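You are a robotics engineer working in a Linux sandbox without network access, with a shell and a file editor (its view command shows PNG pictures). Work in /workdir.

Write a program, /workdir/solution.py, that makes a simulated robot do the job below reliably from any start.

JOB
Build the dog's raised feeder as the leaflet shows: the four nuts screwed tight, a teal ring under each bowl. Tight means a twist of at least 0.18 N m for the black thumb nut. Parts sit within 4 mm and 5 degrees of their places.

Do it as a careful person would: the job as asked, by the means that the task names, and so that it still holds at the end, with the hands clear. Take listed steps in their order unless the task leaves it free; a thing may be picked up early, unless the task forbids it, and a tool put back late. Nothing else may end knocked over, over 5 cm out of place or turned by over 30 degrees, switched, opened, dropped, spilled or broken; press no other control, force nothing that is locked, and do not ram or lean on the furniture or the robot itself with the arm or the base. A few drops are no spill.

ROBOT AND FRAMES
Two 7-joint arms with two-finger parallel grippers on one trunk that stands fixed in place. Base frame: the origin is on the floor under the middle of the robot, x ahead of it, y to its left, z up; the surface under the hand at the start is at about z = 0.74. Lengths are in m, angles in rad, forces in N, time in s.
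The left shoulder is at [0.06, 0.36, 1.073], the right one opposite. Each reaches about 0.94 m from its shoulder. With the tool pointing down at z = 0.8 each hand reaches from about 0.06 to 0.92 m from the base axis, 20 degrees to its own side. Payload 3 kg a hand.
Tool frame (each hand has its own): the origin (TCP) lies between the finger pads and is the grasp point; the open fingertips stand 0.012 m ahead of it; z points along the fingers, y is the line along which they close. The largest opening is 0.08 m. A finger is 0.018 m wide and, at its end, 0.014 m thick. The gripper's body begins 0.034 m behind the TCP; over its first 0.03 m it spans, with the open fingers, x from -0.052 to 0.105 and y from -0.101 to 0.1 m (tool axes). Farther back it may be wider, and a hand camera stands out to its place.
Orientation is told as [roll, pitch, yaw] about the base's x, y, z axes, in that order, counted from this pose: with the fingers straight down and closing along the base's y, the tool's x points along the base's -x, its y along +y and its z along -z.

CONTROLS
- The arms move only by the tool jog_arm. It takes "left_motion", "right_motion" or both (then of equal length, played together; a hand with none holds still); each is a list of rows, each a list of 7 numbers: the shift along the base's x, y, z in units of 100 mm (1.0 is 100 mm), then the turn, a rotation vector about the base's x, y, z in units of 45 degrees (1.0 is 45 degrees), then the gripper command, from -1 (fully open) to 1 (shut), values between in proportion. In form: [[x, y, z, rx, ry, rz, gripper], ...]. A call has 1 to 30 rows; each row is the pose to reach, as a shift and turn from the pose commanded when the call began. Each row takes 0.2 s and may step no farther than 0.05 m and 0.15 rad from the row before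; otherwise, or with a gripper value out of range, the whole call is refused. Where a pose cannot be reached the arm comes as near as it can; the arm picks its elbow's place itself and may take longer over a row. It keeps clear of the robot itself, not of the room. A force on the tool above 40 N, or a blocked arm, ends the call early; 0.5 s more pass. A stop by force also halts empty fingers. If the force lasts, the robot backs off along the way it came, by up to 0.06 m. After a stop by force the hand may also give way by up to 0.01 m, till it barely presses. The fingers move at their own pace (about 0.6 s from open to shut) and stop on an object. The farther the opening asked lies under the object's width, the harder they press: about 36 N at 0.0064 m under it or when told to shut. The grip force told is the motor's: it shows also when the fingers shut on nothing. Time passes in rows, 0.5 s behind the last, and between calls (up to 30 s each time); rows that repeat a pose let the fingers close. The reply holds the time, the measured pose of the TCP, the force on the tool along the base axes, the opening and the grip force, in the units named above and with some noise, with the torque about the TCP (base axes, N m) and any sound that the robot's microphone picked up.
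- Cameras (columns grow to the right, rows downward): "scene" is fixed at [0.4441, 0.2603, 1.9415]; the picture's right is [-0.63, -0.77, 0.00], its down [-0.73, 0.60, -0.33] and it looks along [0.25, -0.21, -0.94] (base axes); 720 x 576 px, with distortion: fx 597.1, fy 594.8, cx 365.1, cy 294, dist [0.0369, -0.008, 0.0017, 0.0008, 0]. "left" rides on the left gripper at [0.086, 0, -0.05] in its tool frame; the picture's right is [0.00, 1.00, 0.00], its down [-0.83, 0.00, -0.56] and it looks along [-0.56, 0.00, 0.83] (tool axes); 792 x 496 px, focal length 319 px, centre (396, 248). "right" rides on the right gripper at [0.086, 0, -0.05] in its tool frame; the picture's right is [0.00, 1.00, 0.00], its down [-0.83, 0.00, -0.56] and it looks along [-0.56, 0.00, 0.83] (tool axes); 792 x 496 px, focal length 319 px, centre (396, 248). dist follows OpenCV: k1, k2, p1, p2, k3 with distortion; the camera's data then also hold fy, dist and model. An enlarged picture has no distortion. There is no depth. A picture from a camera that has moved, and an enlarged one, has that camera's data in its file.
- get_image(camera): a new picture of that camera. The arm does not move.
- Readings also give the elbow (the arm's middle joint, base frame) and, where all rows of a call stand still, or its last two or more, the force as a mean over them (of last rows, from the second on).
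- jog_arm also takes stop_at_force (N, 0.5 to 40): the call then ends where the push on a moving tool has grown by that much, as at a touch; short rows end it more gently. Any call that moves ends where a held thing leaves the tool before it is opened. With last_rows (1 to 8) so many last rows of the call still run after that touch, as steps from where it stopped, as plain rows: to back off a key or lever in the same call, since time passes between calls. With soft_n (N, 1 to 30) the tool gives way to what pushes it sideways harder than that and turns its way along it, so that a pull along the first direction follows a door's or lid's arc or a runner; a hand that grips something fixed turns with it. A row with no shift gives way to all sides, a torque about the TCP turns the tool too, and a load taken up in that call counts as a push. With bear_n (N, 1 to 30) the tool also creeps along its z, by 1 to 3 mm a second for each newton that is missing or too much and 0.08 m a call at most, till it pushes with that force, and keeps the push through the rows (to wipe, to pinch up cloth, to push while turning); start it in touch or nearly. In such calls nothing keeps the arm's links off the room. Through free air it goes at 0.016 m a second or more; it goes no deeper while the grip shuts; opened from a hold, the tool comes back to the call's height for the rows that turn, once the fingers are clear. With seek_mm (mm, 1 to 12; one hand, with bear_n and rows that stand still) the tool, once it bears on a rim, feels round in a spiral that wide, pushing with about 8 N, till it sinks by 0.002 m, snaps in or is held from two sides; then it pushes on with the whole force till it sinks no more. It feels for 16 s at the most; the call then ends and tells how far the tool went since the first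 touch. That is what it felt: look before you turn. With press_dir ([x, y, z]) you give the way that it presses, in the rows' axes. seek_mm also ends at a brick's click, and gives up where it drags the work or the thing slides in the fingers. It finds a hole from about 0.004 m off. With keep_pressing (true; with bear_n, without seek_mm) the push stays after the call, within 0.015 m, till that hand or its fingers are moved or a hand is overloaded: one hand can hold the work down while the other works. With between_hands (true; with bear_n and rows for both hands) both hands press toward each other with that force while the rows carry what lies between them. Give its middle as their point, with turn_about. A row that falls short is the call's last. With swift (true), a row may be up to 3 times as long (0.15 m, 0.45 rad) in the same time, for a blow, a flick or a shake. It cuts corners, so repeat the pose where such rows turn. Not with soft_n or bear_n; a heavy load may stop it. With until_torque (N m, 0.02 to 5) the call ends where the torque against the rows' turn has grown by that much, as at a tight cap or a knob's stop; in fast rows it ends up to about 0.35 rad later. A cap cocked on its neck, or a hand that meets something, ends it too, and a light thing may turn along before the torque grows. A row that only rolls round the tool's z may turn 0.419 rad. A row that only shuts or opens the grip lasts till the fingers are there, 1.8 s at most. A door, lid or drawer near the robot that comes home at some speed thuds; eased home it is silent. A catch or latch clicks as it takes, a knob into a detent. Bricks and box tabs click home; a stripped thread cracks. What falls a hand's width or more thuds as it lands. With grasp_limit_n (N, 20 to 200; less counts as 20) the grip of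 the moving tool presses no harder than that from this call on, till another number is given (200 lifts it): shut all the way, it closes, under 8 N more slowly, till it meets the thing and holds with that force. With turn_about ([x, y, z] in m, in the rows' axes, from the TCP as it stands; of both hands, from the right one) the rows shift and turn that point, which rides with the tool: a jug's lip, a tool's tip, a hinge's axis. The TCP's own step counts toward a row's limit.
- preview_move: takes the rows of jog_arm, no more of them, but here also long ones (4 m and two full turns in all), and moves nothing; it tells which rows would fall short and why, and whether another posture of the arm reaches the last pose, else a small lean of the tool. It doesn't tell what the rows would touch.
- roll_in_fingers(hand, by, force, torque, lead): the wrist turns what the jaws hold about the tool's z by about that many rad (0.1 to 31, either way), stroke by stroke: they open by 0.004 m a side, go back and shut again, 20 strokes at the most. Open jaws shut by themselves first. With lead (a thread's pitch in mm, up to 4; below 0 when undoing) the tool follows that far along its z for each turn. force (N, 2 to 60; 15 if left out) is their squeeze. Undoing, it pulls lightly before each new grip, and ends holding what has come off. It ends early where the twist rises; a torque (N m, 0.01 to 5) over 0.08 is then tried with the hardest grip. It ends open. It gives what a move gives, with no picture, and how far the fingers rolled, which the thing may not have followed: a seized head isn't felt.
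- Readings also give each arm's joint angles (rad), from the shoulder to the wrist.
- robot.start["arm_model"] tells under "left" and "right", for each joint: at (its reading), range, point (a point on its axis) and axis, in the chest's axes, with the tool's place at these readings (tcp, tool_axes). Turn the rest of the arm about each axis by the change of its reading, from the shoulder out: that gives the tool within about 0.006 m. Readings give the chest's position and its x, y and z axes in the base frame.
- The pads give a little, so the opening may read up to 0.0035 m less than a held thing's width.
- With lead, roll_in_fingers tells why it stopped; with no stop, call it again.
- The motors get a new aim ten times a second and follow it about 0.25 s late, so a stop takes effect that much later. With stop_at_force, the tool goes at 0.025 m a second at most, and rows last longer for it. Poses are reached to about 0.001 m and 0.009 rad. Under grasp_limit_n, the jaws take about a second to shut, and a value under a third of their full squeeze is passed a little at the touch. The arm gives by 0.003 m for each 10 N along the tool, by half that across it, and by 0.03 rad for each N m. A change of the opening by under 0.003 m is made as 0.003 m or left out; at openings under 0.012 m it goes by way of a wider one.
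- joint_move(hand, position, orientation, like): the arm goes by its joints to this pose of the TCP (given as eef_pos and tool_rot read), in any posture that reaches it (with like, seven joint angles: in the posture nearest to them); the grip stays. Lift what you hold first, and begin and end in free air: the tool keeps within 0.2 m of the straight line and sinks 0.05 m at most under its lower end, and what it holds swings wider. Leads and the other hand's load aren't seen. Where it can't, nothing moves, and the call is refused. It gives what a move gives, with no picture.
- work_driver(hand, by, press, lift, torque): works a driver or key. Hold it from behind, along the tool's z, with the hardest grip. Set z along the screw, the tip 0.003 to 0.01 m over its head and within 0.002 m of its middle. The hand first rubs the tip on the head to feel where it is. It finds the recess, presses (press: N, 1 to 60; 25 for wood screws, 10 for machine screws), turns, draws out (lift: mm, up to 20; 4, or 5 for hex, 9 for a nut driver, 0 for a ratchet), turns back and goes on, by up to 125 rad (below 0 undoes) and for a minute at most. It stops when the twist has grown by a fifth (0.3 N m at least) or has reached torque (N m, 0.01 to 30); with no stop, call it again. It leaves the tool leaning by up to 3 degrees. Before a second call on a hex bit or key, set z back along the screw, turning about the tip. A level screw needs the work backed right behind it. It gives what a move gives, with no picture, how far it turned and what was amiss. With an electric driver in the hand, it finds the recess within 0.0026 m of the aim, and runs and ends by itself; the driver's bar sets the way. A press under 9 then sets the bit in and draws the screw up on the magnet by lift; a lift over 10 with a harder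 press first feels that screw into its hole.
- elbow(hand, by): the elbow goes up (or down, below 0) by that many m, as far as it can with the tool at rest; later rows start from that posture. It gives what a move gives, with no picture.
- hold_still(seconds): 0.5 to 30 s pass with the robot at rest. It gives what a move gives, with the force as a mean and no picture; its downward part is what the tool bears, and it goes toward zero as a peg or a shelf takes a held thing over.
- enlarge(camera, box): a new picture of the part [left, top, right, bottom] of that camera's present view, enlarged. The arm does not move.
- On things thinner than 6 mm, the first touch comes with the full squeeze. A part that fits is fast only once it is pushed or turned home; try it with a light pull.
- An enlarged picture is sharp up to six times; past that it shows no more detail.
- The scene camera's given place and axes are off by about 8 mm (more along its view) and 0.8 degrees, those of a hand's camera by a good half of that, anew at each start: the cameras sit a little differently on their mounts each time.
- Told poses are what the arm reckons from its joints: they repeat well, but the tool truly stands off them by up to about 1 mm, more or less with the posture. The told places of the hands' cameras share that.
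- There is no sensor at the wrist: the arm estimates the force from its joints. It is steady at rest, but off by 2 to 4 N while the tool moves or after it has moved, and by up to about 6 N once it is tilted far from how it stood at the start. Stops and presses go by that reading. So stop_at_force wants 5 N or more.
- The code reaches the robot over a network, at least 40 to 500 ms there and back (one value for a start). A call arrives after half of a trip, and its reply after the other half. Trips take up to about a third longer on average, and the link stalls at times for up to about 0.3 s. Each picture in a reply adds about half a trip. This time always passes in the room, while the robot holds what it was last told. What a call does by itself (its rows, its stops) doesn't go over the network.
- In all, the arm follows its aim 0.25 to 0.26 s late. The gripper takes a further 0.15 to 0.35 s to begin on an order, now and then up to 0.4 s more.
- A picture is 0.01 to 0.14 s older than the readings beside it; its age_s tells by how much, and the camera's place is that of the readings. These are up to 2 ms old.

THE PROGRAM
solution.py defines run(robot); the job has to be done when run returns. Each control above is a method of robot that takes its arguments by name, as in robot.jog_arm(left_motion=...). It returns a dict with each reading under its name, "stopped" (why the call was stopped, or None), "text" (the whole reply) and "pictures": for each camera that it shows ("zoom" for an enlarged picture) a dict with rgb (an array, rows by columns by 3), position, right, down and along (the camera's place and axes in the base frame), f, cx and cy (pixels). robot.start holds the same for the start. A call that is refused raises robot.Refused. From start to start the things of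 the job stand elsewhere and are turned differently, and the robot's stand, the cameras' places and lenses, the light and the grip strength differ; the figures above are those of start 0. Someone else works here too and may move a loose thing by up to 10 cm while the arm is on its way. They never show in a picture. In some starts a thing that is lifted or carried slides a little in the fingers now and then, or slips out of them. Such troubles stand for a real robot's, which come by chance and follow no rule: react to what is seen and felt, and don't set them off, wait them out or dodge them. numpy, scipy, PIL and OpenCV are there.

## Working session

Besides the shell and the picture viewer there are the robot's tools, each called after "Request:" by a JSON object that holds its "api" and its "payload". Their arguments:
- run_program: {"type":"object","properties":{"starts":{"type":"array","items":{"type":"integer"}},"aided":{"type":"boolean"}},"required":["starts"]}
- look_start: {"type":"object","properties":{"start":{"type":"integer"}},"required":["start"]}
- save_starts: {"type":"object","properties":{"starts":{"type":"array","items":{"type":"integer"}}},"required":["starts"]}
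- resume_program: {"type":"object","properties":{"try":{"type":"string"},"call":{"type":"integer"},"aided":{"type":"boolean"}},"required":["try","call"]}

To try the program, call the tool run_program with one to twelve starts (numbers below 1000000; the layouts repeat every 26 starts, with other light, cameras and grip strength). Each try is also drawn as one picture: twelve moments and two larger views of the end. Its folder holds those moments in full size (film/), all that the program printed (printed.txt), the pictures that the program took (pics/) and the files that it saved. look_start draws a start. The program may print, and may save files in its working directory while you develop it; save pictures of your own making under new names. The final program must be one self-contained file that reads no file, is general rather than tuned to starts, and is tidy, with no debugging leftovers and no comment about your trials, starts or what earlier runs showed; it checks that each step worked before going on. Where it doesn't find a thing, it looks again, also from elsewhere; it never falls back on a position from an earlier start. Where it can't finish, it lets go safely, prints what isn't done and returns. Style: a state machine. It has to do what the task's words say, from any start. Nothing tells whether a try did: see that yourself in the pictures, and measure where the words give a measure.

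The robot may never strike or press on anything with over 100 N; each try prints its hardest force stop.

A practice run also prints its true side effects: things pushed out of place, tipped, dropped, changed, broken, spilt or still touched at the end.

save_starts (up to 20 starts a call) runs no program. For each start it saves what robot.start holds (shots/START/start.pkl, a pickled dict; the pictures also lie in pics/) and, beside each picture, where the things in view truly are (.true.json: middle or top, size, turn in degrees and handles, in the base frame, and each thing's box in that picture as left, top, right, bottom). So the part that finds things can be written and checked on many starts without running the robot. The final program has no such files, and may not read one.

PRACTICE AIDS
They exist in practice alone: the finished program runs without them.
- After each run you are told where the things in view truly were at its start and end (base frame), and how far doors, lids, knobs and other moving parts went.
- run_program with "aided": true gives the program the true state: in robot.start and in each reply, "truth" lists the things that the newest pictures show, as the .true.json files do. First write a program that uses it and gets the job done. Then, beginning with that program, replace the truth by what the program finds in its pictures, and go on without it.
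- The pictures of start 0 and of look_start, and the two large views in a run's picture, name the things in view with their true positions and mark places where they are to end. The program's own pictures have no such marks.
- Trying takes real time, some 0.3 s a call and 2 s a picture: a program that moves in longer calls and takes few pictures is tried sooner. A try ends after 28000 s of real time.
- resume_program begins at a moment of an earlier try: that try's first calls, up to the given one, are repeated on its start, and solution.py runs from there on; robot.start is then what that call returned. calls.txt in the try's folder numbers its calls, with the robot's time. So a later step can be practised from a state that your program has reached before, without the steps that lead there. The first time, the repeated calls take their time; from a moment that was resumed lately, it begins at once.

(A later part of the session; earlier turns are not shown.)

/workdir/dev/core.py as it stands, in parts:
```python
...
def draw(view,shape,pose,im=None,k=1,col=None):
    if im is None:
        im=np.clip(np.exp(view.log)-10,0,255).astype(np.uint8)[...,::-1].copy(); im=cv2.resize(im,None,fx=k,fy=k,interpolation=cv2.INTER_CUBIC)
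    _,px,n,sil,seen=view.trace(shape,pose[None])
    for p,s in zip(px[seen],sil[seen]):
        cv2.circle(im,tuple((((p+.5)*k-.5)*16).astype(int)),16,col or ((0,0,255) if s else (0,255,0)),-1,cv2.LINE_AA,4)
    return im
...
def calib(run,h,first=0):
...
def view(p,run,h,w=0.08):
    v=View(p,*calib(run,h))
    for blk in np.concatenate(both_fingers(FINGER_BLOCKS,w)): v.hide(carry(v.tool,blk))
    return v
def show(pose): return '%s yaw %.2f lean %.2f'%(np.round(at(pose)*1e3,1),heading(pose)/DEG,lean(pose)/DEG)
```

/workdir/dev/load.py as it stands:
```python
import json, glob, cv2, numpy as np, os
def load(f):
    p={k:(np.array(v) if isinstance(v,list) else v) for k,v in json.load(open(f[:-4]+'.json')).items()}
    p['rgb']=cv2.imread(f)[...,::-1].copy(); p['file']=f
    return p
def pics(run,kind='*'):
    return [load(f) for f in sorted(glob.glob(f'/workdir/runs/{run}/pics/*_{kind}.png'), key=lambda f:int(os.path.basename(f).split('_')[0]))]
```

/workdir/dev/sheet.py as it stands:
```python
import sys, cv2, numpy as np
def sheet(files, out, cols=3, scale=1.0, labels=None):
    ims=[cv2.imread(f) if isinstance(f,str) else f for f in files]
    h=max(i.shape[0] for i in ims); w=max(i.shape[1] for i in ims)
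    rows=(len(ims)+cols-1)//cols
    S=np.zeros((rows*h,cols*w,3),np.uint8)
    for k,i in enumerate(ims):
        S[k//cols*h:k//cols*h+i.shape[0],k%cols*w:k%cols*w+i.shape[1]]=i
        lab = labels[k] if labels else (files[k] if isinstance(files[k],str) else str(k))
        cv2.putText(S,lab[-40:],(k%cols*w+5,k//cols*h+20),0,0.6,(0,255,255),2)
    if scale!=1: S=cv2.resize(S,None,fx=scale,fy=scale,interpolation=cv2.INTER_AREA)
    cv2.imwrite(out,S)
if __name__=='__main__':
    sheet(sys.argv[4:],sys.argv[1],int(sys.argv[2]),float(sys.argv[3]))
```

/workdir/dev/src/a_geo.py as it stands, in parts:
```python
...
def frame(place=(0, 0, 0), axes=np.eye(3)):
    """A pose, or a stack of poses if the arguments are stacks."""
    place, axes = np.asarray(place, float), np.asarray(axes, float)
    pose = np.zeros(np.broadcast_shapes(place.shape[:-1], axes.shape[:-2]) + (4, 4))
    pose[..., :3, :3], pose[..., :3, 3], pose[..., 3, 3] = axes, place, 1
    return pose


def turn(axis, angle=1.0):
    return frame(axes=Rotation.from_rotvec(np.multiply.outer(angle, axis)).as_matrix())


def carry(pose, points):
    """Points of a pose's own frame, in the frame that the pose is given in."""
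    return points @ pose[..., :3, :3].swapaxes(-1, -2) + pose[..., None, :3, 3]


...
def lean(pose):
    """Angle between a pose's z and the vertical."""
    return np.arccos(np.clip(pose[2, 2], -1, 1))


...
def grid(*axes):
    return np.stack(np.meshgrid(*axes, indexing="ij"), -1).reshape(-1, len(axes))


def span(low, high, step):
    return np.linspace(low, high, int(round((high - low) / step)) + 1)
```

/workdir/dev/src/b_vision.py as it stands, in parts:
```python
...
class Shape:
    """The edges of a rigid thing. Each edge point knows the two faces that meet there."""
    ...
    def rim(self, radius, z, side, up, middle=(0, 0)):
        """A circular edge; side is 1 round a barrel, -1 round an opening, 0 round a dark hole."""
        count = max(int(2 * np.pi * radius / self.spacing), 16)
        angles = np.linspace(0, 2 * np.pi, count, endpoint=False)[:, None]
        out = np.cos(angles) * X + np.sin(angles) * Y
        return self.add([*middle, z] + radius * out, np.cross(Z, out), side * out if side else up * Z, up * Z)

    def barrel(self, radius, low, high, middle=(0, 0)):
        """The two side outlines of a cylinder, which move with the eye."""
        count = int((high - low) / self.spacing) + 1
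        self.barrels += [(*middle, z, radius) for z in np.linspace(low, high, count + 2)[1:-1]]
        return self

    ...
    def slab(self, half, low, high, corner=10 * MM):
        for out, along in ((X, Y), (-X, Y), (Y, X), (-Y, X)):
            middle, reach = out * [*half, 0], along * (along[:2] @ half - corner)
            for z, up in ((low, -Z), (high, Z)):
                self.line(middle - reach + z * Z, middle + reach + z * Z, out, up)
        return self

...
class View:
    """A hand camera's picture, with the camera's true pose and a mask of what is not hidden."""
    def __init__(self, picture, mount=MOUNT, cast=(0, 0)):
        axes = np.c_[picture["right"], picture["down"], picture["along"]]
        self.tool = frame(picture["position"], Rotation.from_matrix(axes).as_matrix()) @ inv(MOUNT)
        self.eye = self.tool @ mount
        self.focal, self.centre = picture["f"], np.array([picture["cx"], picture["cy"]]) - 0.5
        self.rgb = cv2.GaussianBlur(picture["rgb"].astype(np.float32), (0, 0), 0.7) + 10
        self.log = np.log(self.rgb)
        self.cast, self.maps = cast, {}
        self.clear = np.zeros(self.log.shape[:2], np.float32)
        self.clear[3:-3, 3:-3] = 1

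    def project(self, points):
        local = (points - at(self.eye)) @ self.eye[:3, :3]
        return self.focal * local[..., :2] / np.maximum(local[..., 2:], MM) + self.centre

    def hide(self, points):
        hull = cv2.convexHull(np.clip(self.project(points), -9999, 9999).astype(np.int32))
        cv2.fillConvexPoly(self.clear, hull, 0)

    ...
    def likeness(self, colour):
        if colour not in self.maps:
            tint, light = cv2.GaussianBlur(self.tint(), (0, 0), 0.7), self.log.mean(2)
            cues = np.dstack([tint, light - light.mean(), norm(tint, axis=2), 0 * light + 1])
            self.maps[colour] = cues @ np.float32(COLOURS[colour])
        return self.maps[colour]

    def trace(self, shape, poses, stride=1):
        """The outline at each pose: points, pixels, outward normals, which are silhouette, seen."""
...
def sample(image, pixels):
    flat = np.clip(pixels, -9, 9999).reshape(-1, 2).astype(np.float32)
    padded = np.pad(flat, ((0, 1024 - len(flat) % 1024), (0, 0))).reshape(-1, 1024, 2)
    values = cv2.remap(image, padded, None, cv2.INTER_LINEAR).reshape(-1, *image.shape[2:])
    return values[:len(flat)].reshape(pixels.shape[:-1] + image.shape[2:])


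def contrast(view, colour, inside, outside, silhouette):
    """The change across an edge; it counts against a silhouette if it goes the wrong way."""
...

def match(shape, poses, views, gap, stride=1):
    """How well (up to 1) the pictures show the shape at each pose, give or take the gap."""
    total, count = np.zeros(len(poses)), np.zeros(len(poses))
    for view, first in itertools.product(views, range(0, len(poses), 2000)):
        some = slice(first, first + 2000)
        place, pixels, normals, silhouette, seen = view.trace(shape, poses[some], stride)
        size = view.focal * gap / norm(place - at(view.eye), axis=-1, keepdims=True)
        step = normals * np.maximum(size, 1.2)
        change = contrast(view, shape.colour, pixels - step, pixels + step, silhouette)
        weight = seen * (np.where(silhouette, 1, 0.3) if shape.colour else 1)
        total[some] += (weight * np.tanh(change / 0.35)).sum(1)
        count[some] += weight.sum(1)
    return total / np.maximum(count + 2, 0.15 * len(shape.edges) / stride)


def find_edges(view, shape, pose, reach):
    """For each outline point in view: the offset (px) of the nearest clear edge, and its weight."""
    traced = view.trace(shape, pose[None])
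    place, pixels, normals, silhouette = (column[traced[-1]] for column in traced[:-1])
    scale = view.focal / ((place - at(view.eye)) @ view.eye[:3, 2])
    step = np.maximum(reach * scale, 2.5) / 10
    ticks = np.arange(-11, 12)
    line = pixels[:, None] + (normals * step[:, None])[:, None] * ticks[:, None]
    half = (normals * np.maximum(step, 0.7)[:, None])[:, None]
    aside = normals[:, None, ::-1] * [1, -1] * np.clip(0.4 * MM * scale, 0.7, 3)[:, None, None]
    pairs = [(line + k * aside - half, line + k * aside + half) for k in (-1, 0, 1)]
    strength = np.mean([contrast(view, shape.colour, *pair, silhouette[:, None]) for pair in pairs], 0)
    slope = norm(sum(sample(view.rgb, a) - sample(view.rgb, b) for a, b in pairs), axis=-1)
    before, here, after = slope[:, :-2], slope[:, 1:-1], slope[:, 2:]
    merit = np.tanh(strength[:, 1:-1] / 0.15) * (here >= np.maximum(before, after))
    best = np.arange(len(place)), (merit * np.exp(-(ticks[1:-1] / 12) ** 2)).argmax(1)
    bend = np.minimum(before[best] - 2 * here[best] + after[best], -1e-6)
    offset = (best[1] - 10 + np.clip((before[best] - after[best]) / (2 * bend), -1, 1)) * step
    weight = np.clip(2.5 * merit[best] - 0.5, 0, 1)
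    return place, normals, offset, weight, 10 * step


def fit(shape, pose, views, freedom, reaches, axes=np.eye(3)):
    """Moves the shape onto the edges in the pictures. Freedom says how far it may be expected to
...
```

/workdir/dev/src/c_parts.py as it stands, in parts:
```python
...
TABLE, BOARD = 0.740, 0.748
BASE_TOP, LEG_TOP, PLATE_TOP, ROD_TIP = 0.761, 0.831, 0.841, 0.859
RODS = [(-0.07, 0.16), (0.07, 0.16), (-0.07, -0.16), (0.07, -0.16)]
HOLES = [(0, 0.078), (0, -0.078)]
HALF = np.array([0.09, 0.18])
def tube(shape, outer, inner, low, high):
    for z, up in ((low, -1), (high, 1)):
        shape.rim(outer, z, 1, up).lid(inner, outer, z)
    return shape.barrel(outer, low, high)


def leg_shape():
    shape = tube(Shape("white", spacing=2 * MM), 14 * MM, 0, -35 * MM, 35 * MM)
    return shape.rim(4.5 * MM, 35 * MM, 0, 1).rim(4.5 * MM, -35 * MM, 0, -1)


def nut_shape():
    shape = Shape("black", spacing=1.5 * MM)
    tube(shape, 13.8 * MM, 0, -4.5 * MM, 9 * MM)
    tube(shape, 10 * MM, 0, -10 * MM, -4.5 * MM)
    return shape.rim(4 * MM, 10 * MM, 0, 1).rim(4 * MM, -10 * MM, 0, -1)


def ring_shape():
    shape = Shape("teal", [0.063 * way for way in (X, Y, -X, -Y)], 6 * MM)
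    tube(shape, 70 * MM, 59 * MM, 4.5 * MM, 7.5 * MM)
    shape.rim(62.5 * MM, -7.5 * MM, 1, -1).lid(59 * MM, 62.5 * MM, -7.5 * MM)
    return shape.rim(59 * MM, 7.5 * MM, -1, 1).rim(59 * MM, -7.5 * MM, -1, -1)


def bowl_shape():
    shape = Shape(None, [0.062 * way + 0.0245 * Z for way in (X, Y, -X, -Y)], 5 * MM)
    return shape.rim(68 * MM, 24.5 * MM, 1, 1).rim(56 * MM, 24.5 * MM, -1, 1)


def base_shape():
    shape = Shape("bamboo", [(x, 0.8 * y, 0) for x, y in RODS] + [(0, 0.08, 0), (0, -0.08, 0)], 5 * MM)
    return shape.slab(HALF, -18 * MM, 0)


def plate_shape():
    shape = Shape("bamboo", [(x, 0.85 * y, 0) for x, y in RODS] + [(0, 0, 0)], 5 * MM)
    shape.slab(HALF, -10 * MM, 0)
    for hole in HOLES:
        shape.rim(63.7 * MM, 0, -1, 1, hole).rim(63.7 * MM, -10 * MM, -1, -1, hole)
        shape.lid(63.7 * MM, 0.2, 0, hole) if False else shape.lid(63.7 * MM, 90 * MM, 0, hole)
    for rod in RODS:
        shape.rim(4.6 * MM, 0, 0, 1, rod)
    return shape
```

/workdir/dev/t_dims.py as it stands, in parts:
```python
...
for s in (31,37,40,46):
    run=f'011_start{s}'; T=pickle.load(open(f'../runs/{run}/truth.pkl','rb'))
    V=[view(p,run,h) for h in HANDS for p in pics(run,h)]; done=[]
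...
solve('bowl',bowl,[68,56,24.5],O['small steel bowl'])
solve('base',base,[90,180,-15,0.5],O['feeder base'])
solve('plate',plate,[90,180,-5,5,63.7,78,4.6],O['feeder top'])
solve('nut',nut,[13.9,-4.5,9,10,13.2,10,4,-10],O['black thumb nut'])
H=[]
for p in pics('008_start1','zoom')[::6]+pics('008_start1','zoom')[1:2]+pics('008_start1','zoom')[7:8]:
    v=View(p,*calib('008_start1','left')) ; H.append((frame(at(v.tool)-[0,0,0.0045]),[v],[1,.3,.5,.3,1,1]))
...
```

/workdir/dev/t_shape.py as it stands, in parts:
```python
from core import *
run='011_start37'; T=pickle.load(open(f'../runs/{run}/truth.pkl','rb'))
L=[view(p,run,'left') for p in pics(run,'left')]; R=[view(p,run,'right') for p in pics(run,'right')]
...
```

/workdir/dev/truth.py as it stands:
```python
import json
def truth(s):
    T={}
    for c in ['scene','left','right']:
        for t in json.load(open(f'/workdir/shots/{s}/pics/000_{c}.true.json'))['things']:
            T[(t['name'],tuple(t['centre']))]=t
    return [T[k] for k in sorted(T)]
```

```bash
cd /workdir/dev; sed -i "s/solve('base',base,\[90,180/solve('base',base,[90.3,180.3/; s/solve('plate',plate,\[90,180/solve('plate',plate,[90.3,180.3/; /^solve('leg'/d; /^solve('ring'/d; /^solve('bowl'/d; s/\[13.9,-4.5,9,10,/[13.9,-4.6,9.1,10.1,/" t_dims.py; time python3 t_dims.py
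```

```text
{'black thumb nut': 29, 'white leg': 17, 'teal ring': 31, 'small steel bowl': 17, 'feeder base': 33, 'feeder top': 25}
base {'hx': 89.96, 'hy': 179.99, 'lo': -16.26, 'hi': 0.59} sd [0.06 0.1  0.16 0.14] mean off [-0.12 -0.29 -0.   -0.02 -0.04  0.  ] mad px 0.15
plate {'hx': 89.83, 'hy': 179.75, 'lo': -4.91, 'hi': 4.85, 'r': 63.72, 'hyy': 77.99, 'rs': 4.68} sd [0.04 0.06 0.12 0.11 0.03 0.03 0.03] mean off [ 0.36 -0.02  0.   -0.07 -0.02  0.05] mad px 0.19
nut {'r': 14.05, 'lo': -3.9, 'hi': 9.1, 'rc': 9.48, 'rt': 14.04, 'zt': 9.33, 'rh': 4.13, 'zb': -9.49} sd [0.05 0.34 2.   1.35 0.04 0.28 0.05 1.59] mean off [-0.05  0.01  0.    0.   -0.    0.  ] mad px 0.41
nut in hand {'r': 13.93, 'lo': -4.38, 'hi': 9.1, 'rc': 8.52, 'rt': 13.85, 'zt': 9.82, 'rh': 4.21, 'zb': -9.64} sd [0.04 0.23 2.   0.31 0.03 0.21 0.04 0.36] mean off [-0.1  -0.    0.01  0.    0.1  -0.  ] mad px 0.49
real	0m16.806s
user	0m18.646s
sys	0m1.159s
```

```bash
cd /workdir/dev; python3 - <<'E'
s=open('src/c_parts.py').read()
a=s.index('def leg_shape'); 
s=s[:a]+'''def leg_shape():
    shape = tube(Shape("white"), 14.05 * MM, 0, -34.3 * MM, 34.3 * MM)
    return shape.rim(4.5 * MM, 35 * MM, 0, 1).rim(4.5 * MM, -35 * MM, 0, -1)


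def nut_shape():
    shape = Shape("black", spacing=1.5 * MM)
    tube(shape, 14 * MM, 0, -4.3 * MM, 9.3 * MM)
    tube(shape, 8.8 * MM, 0, -9.8 * MM, -4.3 * MM)
    return shape.rim(4.1 * MM, 10 * MM, 0, 1).rim(4.1 * MM, -10 * MM, 0, -1)


def ring_shape():
    shape = Shape("teal", [0.063 * way for way in (X, Y, -X, -Y)], 6 * MM)
    tube(shape, 69.9 * MM, 59 * MM, 5.6 * MM, 7.1 * MM)
    shape.rim(61.7 * MM, -7.3 * MM, 1, -1).lid(59 * MM, 61.7 * MM, -7.3 * MM)
    return shape.rim(59 * MM, 7.1 * MM, -1, 1).rim(59 * MM, -7.3 * MM, -1, -1)


def bowl_shape():
    shape = Shape("grey", [0.062 * way + 0.024 * Z for way in (X, Y, -X, -Y)], 5 * MM)
    return shape.rim(67.2 * MM, 23.8 * MM, 0, 1).rim(56 * MM, 23.8 * MM, 0, 1)


def base_shape():
    marks = [(x, 0.8 * y, 0) for x, y in RODS] + [(*hole, 0) for hole in HOLES]
    return Shape("bamboo", marks, 5 * MM).slab(HALF, -16.7 * MM, 0)


def plate_shape():
    shape = Shape("bamboo", [(x, 0.85 * y, 0) for x, y in RODS] + [(0, 0, 0)], 5 * MM)
    shape.slab(HALF - 0.2 * MM, -9.8 * MM, 0)
    for hole in HOLES:
        shape.rim(63.7 * MM, 0, -1, 1, hole).rim(63.7 * MM, -9.8 * MM, -1, -1, hole)
        shape.lid(63.7 * MM, 90 * MM, 0, hole)
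    for rod in RODS:
        shape.rim(4.65 * MM, 0, 0, 1, rod)
    return shape


def rod_shape():
    """The end of a rod, from the middle of its tip."""
    shape = Shape(spacing=0.8 * MM).barrel(3.9 * MM, -16 * MM, -1.5 * MM)
    return shape.rim(2.9 * MM, 0, 0, 1).rim(3.9 * MM, -1.2 * MM, 1, 1).lid(0, 2.9 * MM, 0)
'''
open('src/c_parts.py','w').write(s)
E
cat > t_nut.py <<'E'
from core import *
out=[]; Z_=pics('008_start1','zoom'); sh=nut_shape()
for i in (0,6):
    v=View(Z_[i],*calib('008_start1','left')); q,f=fit(sh,frame(at(v.tool)-[0,0,0.0045]),[v],[3*MM,.3*MM,3*MM,.5*DEG,3*DEG,0],MM*np.array([2.5,1.5,1,.6,.4,.4]))
    print(np.round(at(inv(v.tool)@q)*1e3,2),lean(q)/DEG,f)
out.append(draw(v,sh,q))
v=View(Z_[1],*calib('008_start1','left')); rod=rod_shape()
P=frame(grid(span(.60,.72,.0005),span(.22,.27,.0005),[0.859])); sc=match(rod,P,[v],0.4*MM,2); q,f=fit(rod,P[sc.argmax()],[v],[2*MM,2*MM,.01*MM,0,0,0],MM*np.array([1,.6,.4,.3])); print(show(q),f,sc.max())
out.append(draw(v,rod,q))
run='011_start37'; v=view(pics(run,'left')[3],run,'left')
P=frame((0.552,0.3,0.7535))@turn(Z,span(0,350,10)*DEG)@turn(Y,np.pi/2); sc=match(sh,P,[v],1.5*MM); print(sc.round(2)); q,f=fit(sh,P[sc.argmax()],[v],[3*MM]*3+[3*DEG,3*DEG,10*DEG],MM*np.array([2,1.2,.8,.8])); print(show(q),q[:3,2],f)
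im=draw(v,sh,q,k=7); out.append(cv2.getRectSubPix(im,(792,496),tuple(map(float,v.project(at(q))*7))))
v=View(pics('006_start1','zoom')[13],*calib('006_start1','left'))
out.append(draw(v,rod,frame((0.695,0.245,0.859))))
sheet(out,'s1.png',2,0.9)
E
python3 t_nut.py; grep -A1 -E "^(up|over|grip)" ../runs/008_start1/printed.txt | cut -c1-120 | head -20
```

```text
[-0.67  0.03  4.56] 1.7786162524855402 0.6754836967358222
[-0.6   0.06  4.53] 1.4642458665870768 0.641734549516364
[697.5 245.5 859. ] yaw 0.00 lean 0.00 0.7428089057106569 0.8290127201212777
[0.23 0.24 0.22 0.25 0.34 0.32 0.31 0.33 0.25 0.08 0.14 0.17 0.22 0.23
 0.33 0.35 0.32 0.37 0.46 0.5  0.42 0.43 0.46 0.45 0.37 0.27 0.17 0.09
 0.18 0.25 0.36 0.4  0.45 0.38 0.3  0.25]
[552.5 299.  752.1] yaw 179.67 lean 88.53 [-0.9981941  -0.05431917  0.0256508 ] 0.617459312081337
grip t 231.8 left [0.5561, 0.0898, 0.7548] [0.003, 0.005, -0.004] F [-1.6, 0.6, 0.3] T 0.06 w 0.0268 30.3
    black thumb nut [0.556, 0.089, 0.75] yaw -71.0 tilt 1
up t 233.7 left [0.5562, 0.0901, 0.9197] [0.0, -0.002, 0.003] F [0.0, 1.0, -1.7] T -0.02 w 0.0268 30.2
    black thumb nut [0.556, 0.09, 0.915] yaw -70.0 tilt 1
over t 240.1 left [0.6966, 0.245, 0.882] [0.002, -0.002, 0.0] F [-0.6, -0.7, -0.6] T 0.03 w 0.0268 30.0
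    black thumb nut [0.697, 0.244, 0.877] yaw -71.0 tilt 1
--
grip t 429.9 left [0.5926, 0.3475, 0.7625] [0.0, 0.001, 0.002] F [-0.7, 0.4, -1.4] T 0.06 w 0.027 29.9
    black thumb nut [0.593, 0.347, 0.758] yaw 39.0 tilt 0
up t 431.6 left [0.593, 0.3469, 0.9208] [-0.002, -0.002, -0.007] F [0.3, 2.2, -2.2] T -0.04 w 0.027 30.3
    black thumb nut [0.593, 0.346, 0.916] yaw 38.0 tilt 0
over t 436.8 left [0.8373, 0.2456, 0.8806] [0.003, 0.006, 0.002] F [-0.5, 1.0, -1.0] T 0.09 w 0.027 30.0
    black thumb nut [0.838, 0.245, 0.876] yaw 38.0 tilt 0
```

View /workdir/dev/s1.png

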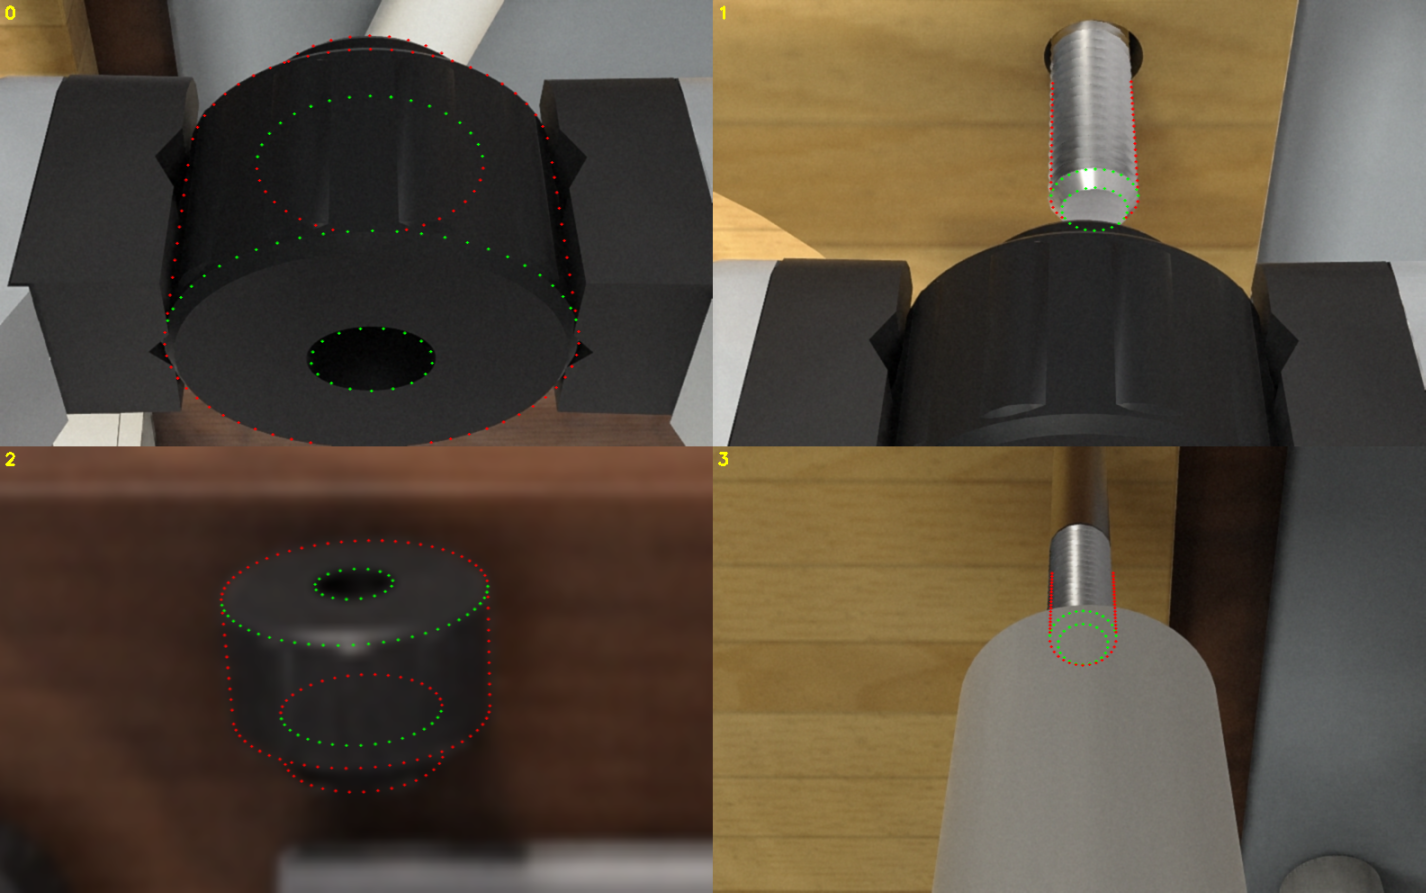

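```bash
cd /workdir/dev; python3 - <<'E'
s=open('src/c_parts.py').read()
s=s.replace("    tube(shape, 8.8 * MM, 0, -9.8 * MM, -4.3 * MM)\n","    shape.rim(8.9 * MM, -9.8 * MM, 1, -1).barrel(8.9 * MM, -9.8 * MM, -4.3 * MM)\n")
s=s.replace("BASE_TOP, LEG_TOP, PLATE_TOP, ROD_TIP = 0.761, 0.831, 0.841, 0.859","BASE_TOP, PLATE_TOP, ROD_TIP = 0.7606, 0.8406, 0.859")
s+='''

@dataclass(eq=False)
class Kind:
    name: str
    count: int
    shape: Shape
    body: np.ndarray     # corners of a hull round it
    stances: np.ndarray  # the poses in which it can rest on level ground at the origin
    step: float          # of the search grid
    sure: float          # the match that counts as found


def drum(radius, low, high):
    angles = span(0, 330, 30) * DEG
    return np.array([(radius * np.cos(a), radius * np.sin(a), z) for a in angles for z in (low, high)])


def lying(yaws):
    return frame(13.5 * MM * Z) @ turn(Z, yaws * DEG) @ turn(Y, 90 * DEG)


SLAB = grid([-HALF[0], HALF[0]], [-HALF[1], HALF[1]], [-10 * MM, 0])
BASE = Kind("base", 1, base_shape(), SLAB, frame((BASE_TOP - TABLE) * Z) @ turn(Z, span(-24, 24, 3) * DEG),
            7 * MM, 0.5)
PLATE = Kind("top", 1, plate_shape(), SLAB, frame(28 * MM * Z) @ turn(Z, span(-87, 90, 3) * DEG), 7 * MM, 0.55)
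LEG = Kind("leg", 4, leg_shape(), drum(14 * MM, -35 * MM, 35 * MM),
           np.r_[frame([35 * MM * Z]), lying(span(0, 165, 15))], 4 * MM, 0.5)
NUT = Kind("nut", 4, nut_shape(), drum(14 * MM, -10 * MM, 10 * MM),
           np.r_[frame(10 * MM * Z) @ turn(X, np.array([0, np.pi])), lying(span(0, 330, 30))], 3 * MM, 0.5)
RING = Kind("ring", 2, ring_shape(), drum(70 * MM, -7 * MM, 7 * MM), frame([9 * MM * Z]), 4 * MM, 0.5)
BOWL = Kind("bowl", 2, bowl_shape(), np.r_[drum(68 * MM, 22 * MM, 24 * MM), drum(46 * MM, -24 * MM, 0)],
            frame([27 * MM * Z]), 3 * MM, 0.55)


def coloured(shape, poses, views):
    """Which poses show the thing's colour where its body would be."""
    good, seen = 0, 0
    for view in views:
        pixels = view.project(carry(poses, shape.marks))
        clear = sample(view.clear, pixels) > 0.9
        good = good + (clear & (sample(view.likeness(shape.colour), pixels) > 0)).sum(1)
        seen = seen + clear.sum(1)
    return good > 0.6 * seen


def settle(kind, pose, views):
    """The fitted pose of a thing that rests near the given one, and how well it matches."""
    large = kind.body.max() > 0.05
    tilt = 0.3 * DEG if kind is BASE else 3 * DEG
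    freedom = [10 * MM, 10 * MM, 2 * MM if kind is BASE else 6 * MM, tilt, tilt, 8 * DEG]
    reaches = [9, 7, 5, 3, 2, 1, 1] if large else [4, 3, 2, 1.2, 0.8]
    pose, found = fit(kind.shape, pose, views, freedom, MM * np.array(reaches))
    return pose, 0.5 * (found + match(kind.shape, pose[None], views, 1.5 * MM)[0]) if found else 0.0


def search(kind, views, places, count):
    """The best fitting poses, up to a count, of things that rest on the ground at these places."""
    poses = np.concatenate([some[coloured(kind.shape, some, views)]
                            for some in (frame(places) @ stance for stance in kind.stances)])
    if len(poses) > 2000:
        rough = match(kind.shape, poses, views, kind.step, len(kind.shape.edges) // 30 | 1)
        poses = poses[np.argsort(-rough)[:2000]]
    scores = match(kind.shape, poses, views, 0.7 * kind.step, 3)
    fitted = []
    while len(fitted) < 3 * count + 3 and len(poses) and scores.max() > 0.25:
        best = poses[scores.argmax()]
        fitted.append(settle(kind, best, views))
        alike = (norm(at(poses) - at(best), axis=1) < 4 * kind.step) & (poses[:, :3, 2] @ best[:3, 2] > 0.3)
        scores[alike] = 0
    chosen, apart = [], 1.7 * kind.body[:, 0].max()
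    for pose, score in sorted(fitted, key=lambda item: -item[1]):
        if score > kind.sure and all(norm(at(pose) - at(other)) > apart for other, _ in chosen):
            chosen.append((pose, score))
    return chosen[:count]
'''
open('src/c_parts.py','w').write(s)
s=open('src/b_vision.py').read()
s=s.replace('''        weight = seen * (np.where(silhouette, 1, 0.3) if shape.colour else 1)
''','''        weight = seen * np.where(silhouette | ~silhouette.any(1, keepdims=True), 1, 0.3)
''').replace("0.15 * len(shape.edges) / stride","0.25 * len(shape.edges) / stride")
open('src/b_vision.py','w').write(s)
E
cat > t_find.py <<'E'
from core import *
import time, sys
from truth import truth
NAMES={BASE:'feeder base',PLATE:'feeder top',LEG:'white leg',NUT:'black thumb nut',RING:'teal ring',BOWL:'small steel bowl'}
for s in (31,37,40,46):
    run=f'011_start{s}'; T=truth(s%26)
    V=[view(p,run,h) for h in HANDS for p in pics(run,h)[1:3]]
    for kind in (BASE,PLATE,RING,BOWL,LEG,NUT):
        t=time.time(); sure=kind.sure; kind.sure=0.2
        places=grid(span(.53,1.0,kind.step),span(-.6,.75,kind.step),[0.74 if kind is BASE else 0.744])
        F=search(kind,V,places,kind.count+1); kind.sure=sure
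        tr=[np.array(x['centre']) for x in T if x['name']==NAMES[kind]]
        o=[]
        for pose,sc in F:
            d=min(tr,key=lambda c:norm((c-at(pose))[:2])); e=(at(pose)-d)*1e3
            o.append('%.2f %s L%d'%(sc,np.round(e).astype(int) if norm(e[:2])<12 else 'FALSE'+str(at(pose).round(2)),lean(pose)/DEG))
        print(s,kind.name,'%.1fs'%(time.time()-t),' | '.join(o))
        if kind in (LEG,BOWL):
            for pose,sc in F[:kind.count]:
                for v in V: v.hide(carry(pose,kind.body))
E
python3 t_find.py
```

```text
31 base 2.7s 0.78 [ -1   0 -37] L0 | 0.34 FALSE[0.76 0.31 0.76] L0
31 top 6.6s 0.82 [ 1 -1  2] L0 | 0.54 FALSE[0.61 0.53 0.77] L0
31 ring 0.3s 0.93 [0 2 0] L5 | 0.78 [0 1 2] L0
31 bowl 2.5s 0.83 [0 2 1] L0 | 0.81 [-2  0  2] L0 | 0.39 FALSE[ 0.89 -0.52  0.77] L1
31 leg 9.6s 0.86 [-4 -3  3] L1 | 0.83 [ 1 -1 -2] L0 | 0.83 [-1  0  0] L0 | 0.73 [ 1 -1 -2] L1 | 0.55 FALSE[ 0.85 -0.09  0.75] L90
31 nut 22.0s 0.72 [0 0 1] L1 | 0.68 [-1 -1  0] L6 | 0.60 FALSE[ 0.79 -0.35  0.76] L1 | 0.55 FALSE[ 0.87 -0.21  0.76] L90 | 0.53 [ 0 -1  4] L177
37 base 3.1s 0.71 [ -2  -1 -39] L0 | 0.30 FALSE[0.76 0.26 0.76] L0
37 top 7.6s 0.88 [ 0 -1  4] L0 | 0.58 FALSE[0.61 0.48 0.77] L0
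37 ring 0.3s 0.89 [-1 -2  0] L6 | 0.82 [-1 -1  1] L0
37 bowl 2.6s 0.87 [-1 -1  1] L0 | 0.83 [-1 -1  1] L0
37 leg 10.9s 0.77 [-3 -1  1] L0 | 0.70 [ 0 -1 -1] L0 | 0.68 [-1  0  0] L1 | 0.58 [-1  0  0] L1 | 0.48 FALSE[ 0.9  -0.15  0.76] L88
37 nut 26.7s 0.73 [ 1 -1  0] L1 | 0.68 [-1 -1  0] L0 | 0.63 [ 0 -1 -1] L90 | 0.62 FALSE[ 0.87 -0.14  0.76] L1 | 0.60 [ 0 -1  0] L3
40 base 2.8s 0.76 [  2  -1 -40] L0 | 0.33 FALSE[0.82 0.26 0.76] L0
40 top 6.6s 0.81 [1 0 5] L0 | 0.47 FALSE[0.66 0.48 0.77] L0
40 ring 0.3s 0.93 [ 1 -1  1] L0 | 0.89 [ 2 -1  0] L0
40 bowl 2.6s 0.89 [ 1 -1  0] L9 | 0.84 [ 2 -1  0] L0
40 leg 10.8s 0.88 [2 0 0] L0 | 0.81 [3 0 0] L0 | 0.79 [2 0 0] L0 | 0.64 [3 1 0] L1 | 0.53 FALSE[0.55 0.54 0.76] L91
40 nut 20.6s 0.85 [ 2  0 -1] L1 | 0.83 [ 2  0 -1] L1 | 0.74 [ 2  0 -1] L2 | 0.53 FALSE[ 0.86 -0.25  0.76] L88 | 0.51 FALSE[0.86 0.38 0.76] L4
46 base 2.5s 0.88 [ -1   1 -38] L0 | 0.40 FALSE[0.76 0.37 0.76] L0
46 top 6.5s 0.94 [0 0 5] L0 | 0.61 FALSE[0.6  0.59 0.77] L0
46 ring 0.3s 0.87 [-1  1  1] L0 | 0.81 [-1  2  0] L0
46 bowl 2.1s 0.82 [-2  2  1] L0 | 0.73 [ 1  3 -2] L8 | 0.45 FALSE[ 0.89 -0.49  0.77] L2
46 leg 7.9s 0.96 [0 0 0] L0 | 0.85 [-1  1  0] L90 | 0.79 [-3  1  2] L0 | 0.79 [1 0 0] L0 | 0.57 FALSE[ 0.87 -0.23  0.76] L89
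46 nut 17.4s 0.94 [ 0  1 -1] L1 | 0.86 [-2  1  2] L1 | 0.84 [-1  1  1] L1 | 0.81 [ 0  1 -1] L0 | 0.63 FALSE[ 0.86 -0.18  0.75] L1
```

```bash
cd /workdir/dev; python3 - <<'E'
s=open('src/c_parts.py').read()
a=s.index('def coloured(')
s=s[:a]+'''def promising(kind, views, places, stance):
    """The places where the pictures have the thing's colour on its body and less of it around."""
    def colour(spots):
        total, seen = 0, 0
        for view in views:
            pixels = view.project(spots)
            clear = sample(view.clear, pixels) > 0.9
            total = total + clear * np.tanh(sample(view.likeness(kind.shape.colour), pixels))
            seen = seen + clear
        return np.where(seen > 0, total / np.maximum(seen, 1), np.nan)

    marks, misses = carry(stance, kind.shape.marks), np.zeros(len(places))
    for mark in marks:
        value = colour(places + mark)
        misses += np.where(np.isnan(value), 0.4, value < 0)
        places, misses = (values[misses <= len(marks) / 3] for values in (places, misses))
    if len(marks) == 1 and len(places) > 600:
        around = np.nan_to_num([colour(places + marks[0] + way) for way in drum(24 * MM, 0, 0)[::4]])
        places = places[np.argsort(around.mean(0) - colour(places + marks[0]))[:600]]
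    return frame(places) @ stance


def settle(kind, pose, views):
    """The fitted pose of a thing that rests near the given one, and how well it matches."""
    large = kind.body.max() > 0.05
    tilt = 0.3 * DEG if kind is BASE else 3 * DEG
    freedom = [10 * MM, 10 * MM, 2 * MM if kind is BASE else 6 * MM, tilt, tilt, 8 * DEG]
    reaches = [9, 7, 5, 3, 2, 1, 1] if large else [4, 3, 2, 1.2, 0.8]
    pose, found = fit(kind.shape, pose, views, freedom, MM * np.array(reaches))
    return pose, match(kind.shape, pose[None], views, 1.5 * MM)[0] * (0.5 + 0.5 * found)


def search(kind, views, places, count):
    """The best fitting poses, up to a count, of things that rest on the ground at these places."""
    poses = np.concatenate([promising(kind, views, places, stance) for stance in kind.stances])
    if len(poses) > 1000:
        rough = match(kind.shape, poses, views, kind.step, len(kind.shape.edges) // 30 | 1)
        poses = poses[np.argsort(-rough)[:1000]]
    scores = match(kind.shape, poses, views, 0.7 * kind.step, 3) + 0.05 * (poses[:, 2, 2] > 0.9)
    fitted = []
    while len(fitted) < 3 * count + 3 and len(poses) and scores.max() > 0.25:
        best = poses[scores.argmax()]
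        pose, score = settle(kind, best, views)
        fitted.append((pose, score + 0.05 * (pose[2, 2] > 0.9)))
        alike = (norm(at(poses) - at(best), axis=1) < 4 * kind.step) & (poses[:, :3, 2] @ best[:3, 2] > 0.3)
        scores[alike] = 0
    chosen, apart = [], 1.7 * kind.body[:, 0].max()
    for pose, score in sorted(fitted, key=lambda item: -item[1]):
        if score > kind.sure and all(norm(at(pose) - at(other)) > apart for other, _ in chosen):
            chosen.append((pose, score))
    return chosen[:count]
'''
s=s.replace('[(x, 0.85 * y, 0) for x, y in RODS] + [(0, 0, 0)]','[(0, 0, 0)] + [(x, 0.85 * y, 0) for x, y in RODS]')
open('src/c_parts.py','w').write(s)
s=open('src/b_vision.py').read()
a=s.index('def match('); b=s.index('def find_edges')
s=s[:a]+'''def match(shape, poses, views, gap, stride=1):
    """How well (up to 1) the pictures show the shape at each pose, give or take the gap.
    A picture counts the more, the larger it shows the thing."""
    total, count, points = np.zeros((3, len(poses)))
    for view in views:
        pixels, size = view.project(at(poses)), norm(shape.edges[:, 0], axis=1).max()
        scale = view.focal / norm(at(poses) - at(view.eye), axis=1)
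        shown = np.flatnonzero((abs(pixels - view.size / 2) < view.size / 2 + 2 * size * scale[:, None]).all(1))
        for some in np.array_split(shown, len(shown) // 1000 + 1):
            place, pixels, normals, silhouette, seen = view.trace(shape, poses[some], stride)
            width = view.focal * gap / norm(place - at(view.eye), axis=-1, keepdims=True)
            step = normals * np.maximum(width, 1.2)
            change = contrast(view, shape.colour, pixels - step, pixels + step, silhouette)
            weight = seen * np.where(silhouette | ~silhouette.any(1, keepdims=True), 1, 0.3)
            total[some] += scale[some] ** 2 * (weight * np.tanh(change / 0.35)).sum(1)
            count[some] += scale[some] ** 2 * weight.sum(1)
            points[some] += weight.sum(1)
    return total / (count + 1e-9) * np.minimum(points / (0.25 * len(shape.edges) / stride), 1)


'''+s[b:]
s=s.replace("        self.cast, self.maps = cast, {}\n","        self.size, self.cast, self.maps = np.array(self.rgb.shape[1::-1]), cast, {}\n")
open('src/b_vision.py','w').write(s)
s=open('t_find.py').read()
s=s.replace("    for kind in (BASE","    taken=[]\n    for kind in (BASE").replace("        F=search","""        for k2,p2 in taken:
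            loc=carry(inv(p2),places)
            places=places[(abs(loc[:,:2])>HALF).any(1)] if k2 in (BASE,PLATE) else places[norm(places[:,:2]-at(p2)[:2],axis=1)>k2.body[:,0].max()+.008]
        F=search""").replace("        if kind in (LEG,BOWL)","        if kind is not RING: taken+=[(kind,p) for p,_ in F[:kind.count]]\n        if kind in (LEG,BOWL)")
open('t_find.py','w').write(s)
E
python3 t_find.py
```

```text
31 base 1.9s 0.76 [ -1   0 -37] L0 | 0.28 FALSE[0.76 0.31 0.76] L0
31 top 1.8s 0.79 [ 1 -1  2] L0 | 0.46 FALSE[0.61 0.53 0.77] L0
31 ring 0.3s 0.96 [0 2 0] L5 | 0.76 [0 1 2] L0
31 bowl 1.4s 0.84 [0 2 1] L0 | 0.80 [-2  0  2] L0 | 0.36 FALSE[ 0.89 -0.48  0.77] L1
31 leg 1.6s 0.86 [-4 -3  3] L1 | 0.85 [0 0 1] L0 | 0.72 [ 1 -1 -2] L1 | 0.41 FALSE[0.97 0.23 0.75] L86 | 0.30 FALSE[0.93 0.39 0.76] L88
31 nut 1.9s 0.68 [ 0 -1 -1] L1 | 0.66 [0 0 1] L1 | 0.59 [-1 -1  0] L6 | 0.41 FALSE[0.57 0.59 0.75] L86 | 0.40 FALSE[0.91 0.43 0.76] L87
37 base 1.9s 0.69 [ -2  -1 -39] L0 | 0.24 FALSE[0.76 0.26 0.76] L0
37 top 2.0s 0.88 [ 0 -1  4] L0 | 0.50 FALSE[0.61 0.48 0.77] L0
37 ring 0.2s 0.91 [-1 -2  0] L6 | 0.81 [-1 -1  1] L0
37 bowl 1.3s 0.87 [-1 -1  1] L0 | 0.82 [-1 -1  1] L0
37 leg 1.5s 0.73 [-3 -1  1] L0 | 0.34 [-4 -4 -3] L1 | 0.30 FALSE[0.53 0.42 0.78] L3 | 0.30 FALSE[0.96 0.2  0.76] L89 | 0.27 FALSE[0.53 0.54 0.78] L3
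37 nut 2.0s 0.67 [ 1 -1  0] L1 | 0.63 [-1 -1  0] L0 | 0.54 [ 0 -1  0] L3 | 0.47 FALSE[ 0.58 -0.41  0.76] L90 | 0.42 FALSE[0.57 0.54 0.76] L86
40 base 2.0s 0.71 [  2  -1 -40] L0 | 0.26 FALSE[0.82 0.26 0.76] L0
40 top 2.1s 0.81 [1 0 5] L0 | 0.39 FALSE[0.66 0.48 0.77] L0
40 ring 0.2s 0.95 [ 1 -1  1] L0 | 0.90 [ 2 -1  0] L0
40 bowl 1.2s 0.88 [ 1 -1  0] L9 | 0.82 [ 2 -1  0] L0
40 leg 1.5s 0.92 [2 0 0] L0 | 0.81 [2 0 0] L0 | 0.78 [3 0 0] L0 | 0.37 FALSE[0.57 0.55 0.78] L2 | 0.33 FALSE[ 0.92 -0.14  0.75] L88
40 nut 1.9s 0.82 [ 2  0 -1] L1 | 0.64 [ 2  0 -1] L2 | 0.40 FALSE[0.82 0.38 0.76] L87 | 0.39 [ 7 -3 -6] L176 | 0.38 FALSE[0.96 0.38 0.76] L89
46 base 1.9s 0.87 [ -1   1 -38] L0 | 0.29 FALSE[0.76 0.37 0.76] L0
46 top 1.8s 0.96 [0 0 5] L0 | 0.53 FALSE[0.6  0.59 0.77] L0
46 ring 0.3s 0.86 [-1  1  1] L0 | 0.80 [-1  2  0] L0
46 bowl 1.2s 0.79 [-2  2  1] L0 | 0.71 [ 1  3 -2] L8 | 0.42 FALSE[ 0.89 -0.47  0.77] L3
46 leg 1.4s 1.01 [0 0 0] L0 | 0.84 [-1  1  0] L90 | 0.79 [-3  1  2] L0 | 0.78 [1 0 0] L0 | 0.34 FALSE[0.55 0.38 0.78] L4
46 nut 1.4s 0.95 [ 0  1 -1] L1 | 0.84 [-2  1  2] L1 | 0.79 [-1  1  1] L1 | 0.73 [ 0  1 -1] L0 | 0.43 FALSE[0.91 0.49 0.76] L87
```

```bash
cd /workdir/dev; python3 - <<'E'
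s=open('src/c_parts.py').read()
s=s.replace("    if len(marks) == 1 and len(places) > 600:","    limit = 4000 if stance[2, 2] > 0.9 else 600\n    if len(marks) == 1 and len(places) > limit:").replace("[:600]]","[:limit]]")
open('src/c_parts.py','w').write(s)
E
python3 t_find.py | grep -E "leg|nut"; python3 sheet.py s1.png 2 1.0 ../runs/011_start37/pics/002_left.png ../runs/011_start37/pics/011_left.png $(ls ../runs/011_start40/pics/*left.png | sed -n 2,3p)
```

```text
31 leg 1.4s 0.87 [-1  0  0] L0 | 0.86 [-4 -3  3] L1 | 0.83 [ 1 -1 -2] L0 | 0.72 [ 1 -1 -2] L1 | 0.41 FALSE[0.97 0.23 0.75] L86
31 nut 1.5s 0.68 [ 0 -1 -1] L1 | 0.66 [0 0 1] L1 | 0.59 [-1 -1  0] L6 | 0.41 FALSE[0.57 0.59 0.75] L86 | 0.40 FALSE[0.91 0.43 0.76] L87
37 leg 1.4s 0.73 [-3 -1  1] L0 | 0.72 [ 0 -1 -1] L0 | 0.67 [-1  0  0] L1 | 0.43 [ 8 -3 -5] L5 | 0.31 FALSE[ 0.6  -0.28  0.77] L1
37 nut 1.6s 0.67 [ 1 -1  0] L1 | 0.63 [-1 -1  0] L0 | 0.54 [ 0 -1  0] L3 | 0.47 FALSE[ 0.58 -0.41  0.76] L90 | 0.45 [ 2  0 -3] L4
40 leg 1.4s 0.92 [2 0 0] L0 | 0.81 [2 0 0] L0 | 0.78 [3 0 0] L0 | 0.56 [3 1 0] L1 | 0.39 FALSE[0.57 0.53 0.78] L2
40 nut 1.5s 0.84 [ 2  0 -1] L1 | 0.82 [ 2  0 -1] L1 | 0.64 [ 2  0 -1] L2 | 0.43 FALSE[0.86 0.38 0.76] L4 | 0.41 FALSE[0.96 0.38 0.75] L1
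46 leg 1.4s 1.01 [0 0 0] L0 | 0.84 [-1  1  0] L90 | 0.79 [-3  1  2] L0 | 0.78 [1 0 0] L0 | 0.37 FALSE[ 0.6  -0.15  0.78] L1
46 nut 1.6s 0.95 [ 0  1 -1] L1 | 0.84 [-2  1  2] L1 | 0.79 [-1  1  1] L1 | 0.73 [ 0  1 -1] L0 | 0.43 FALSE[0.91 0.49 0.76] L87
```

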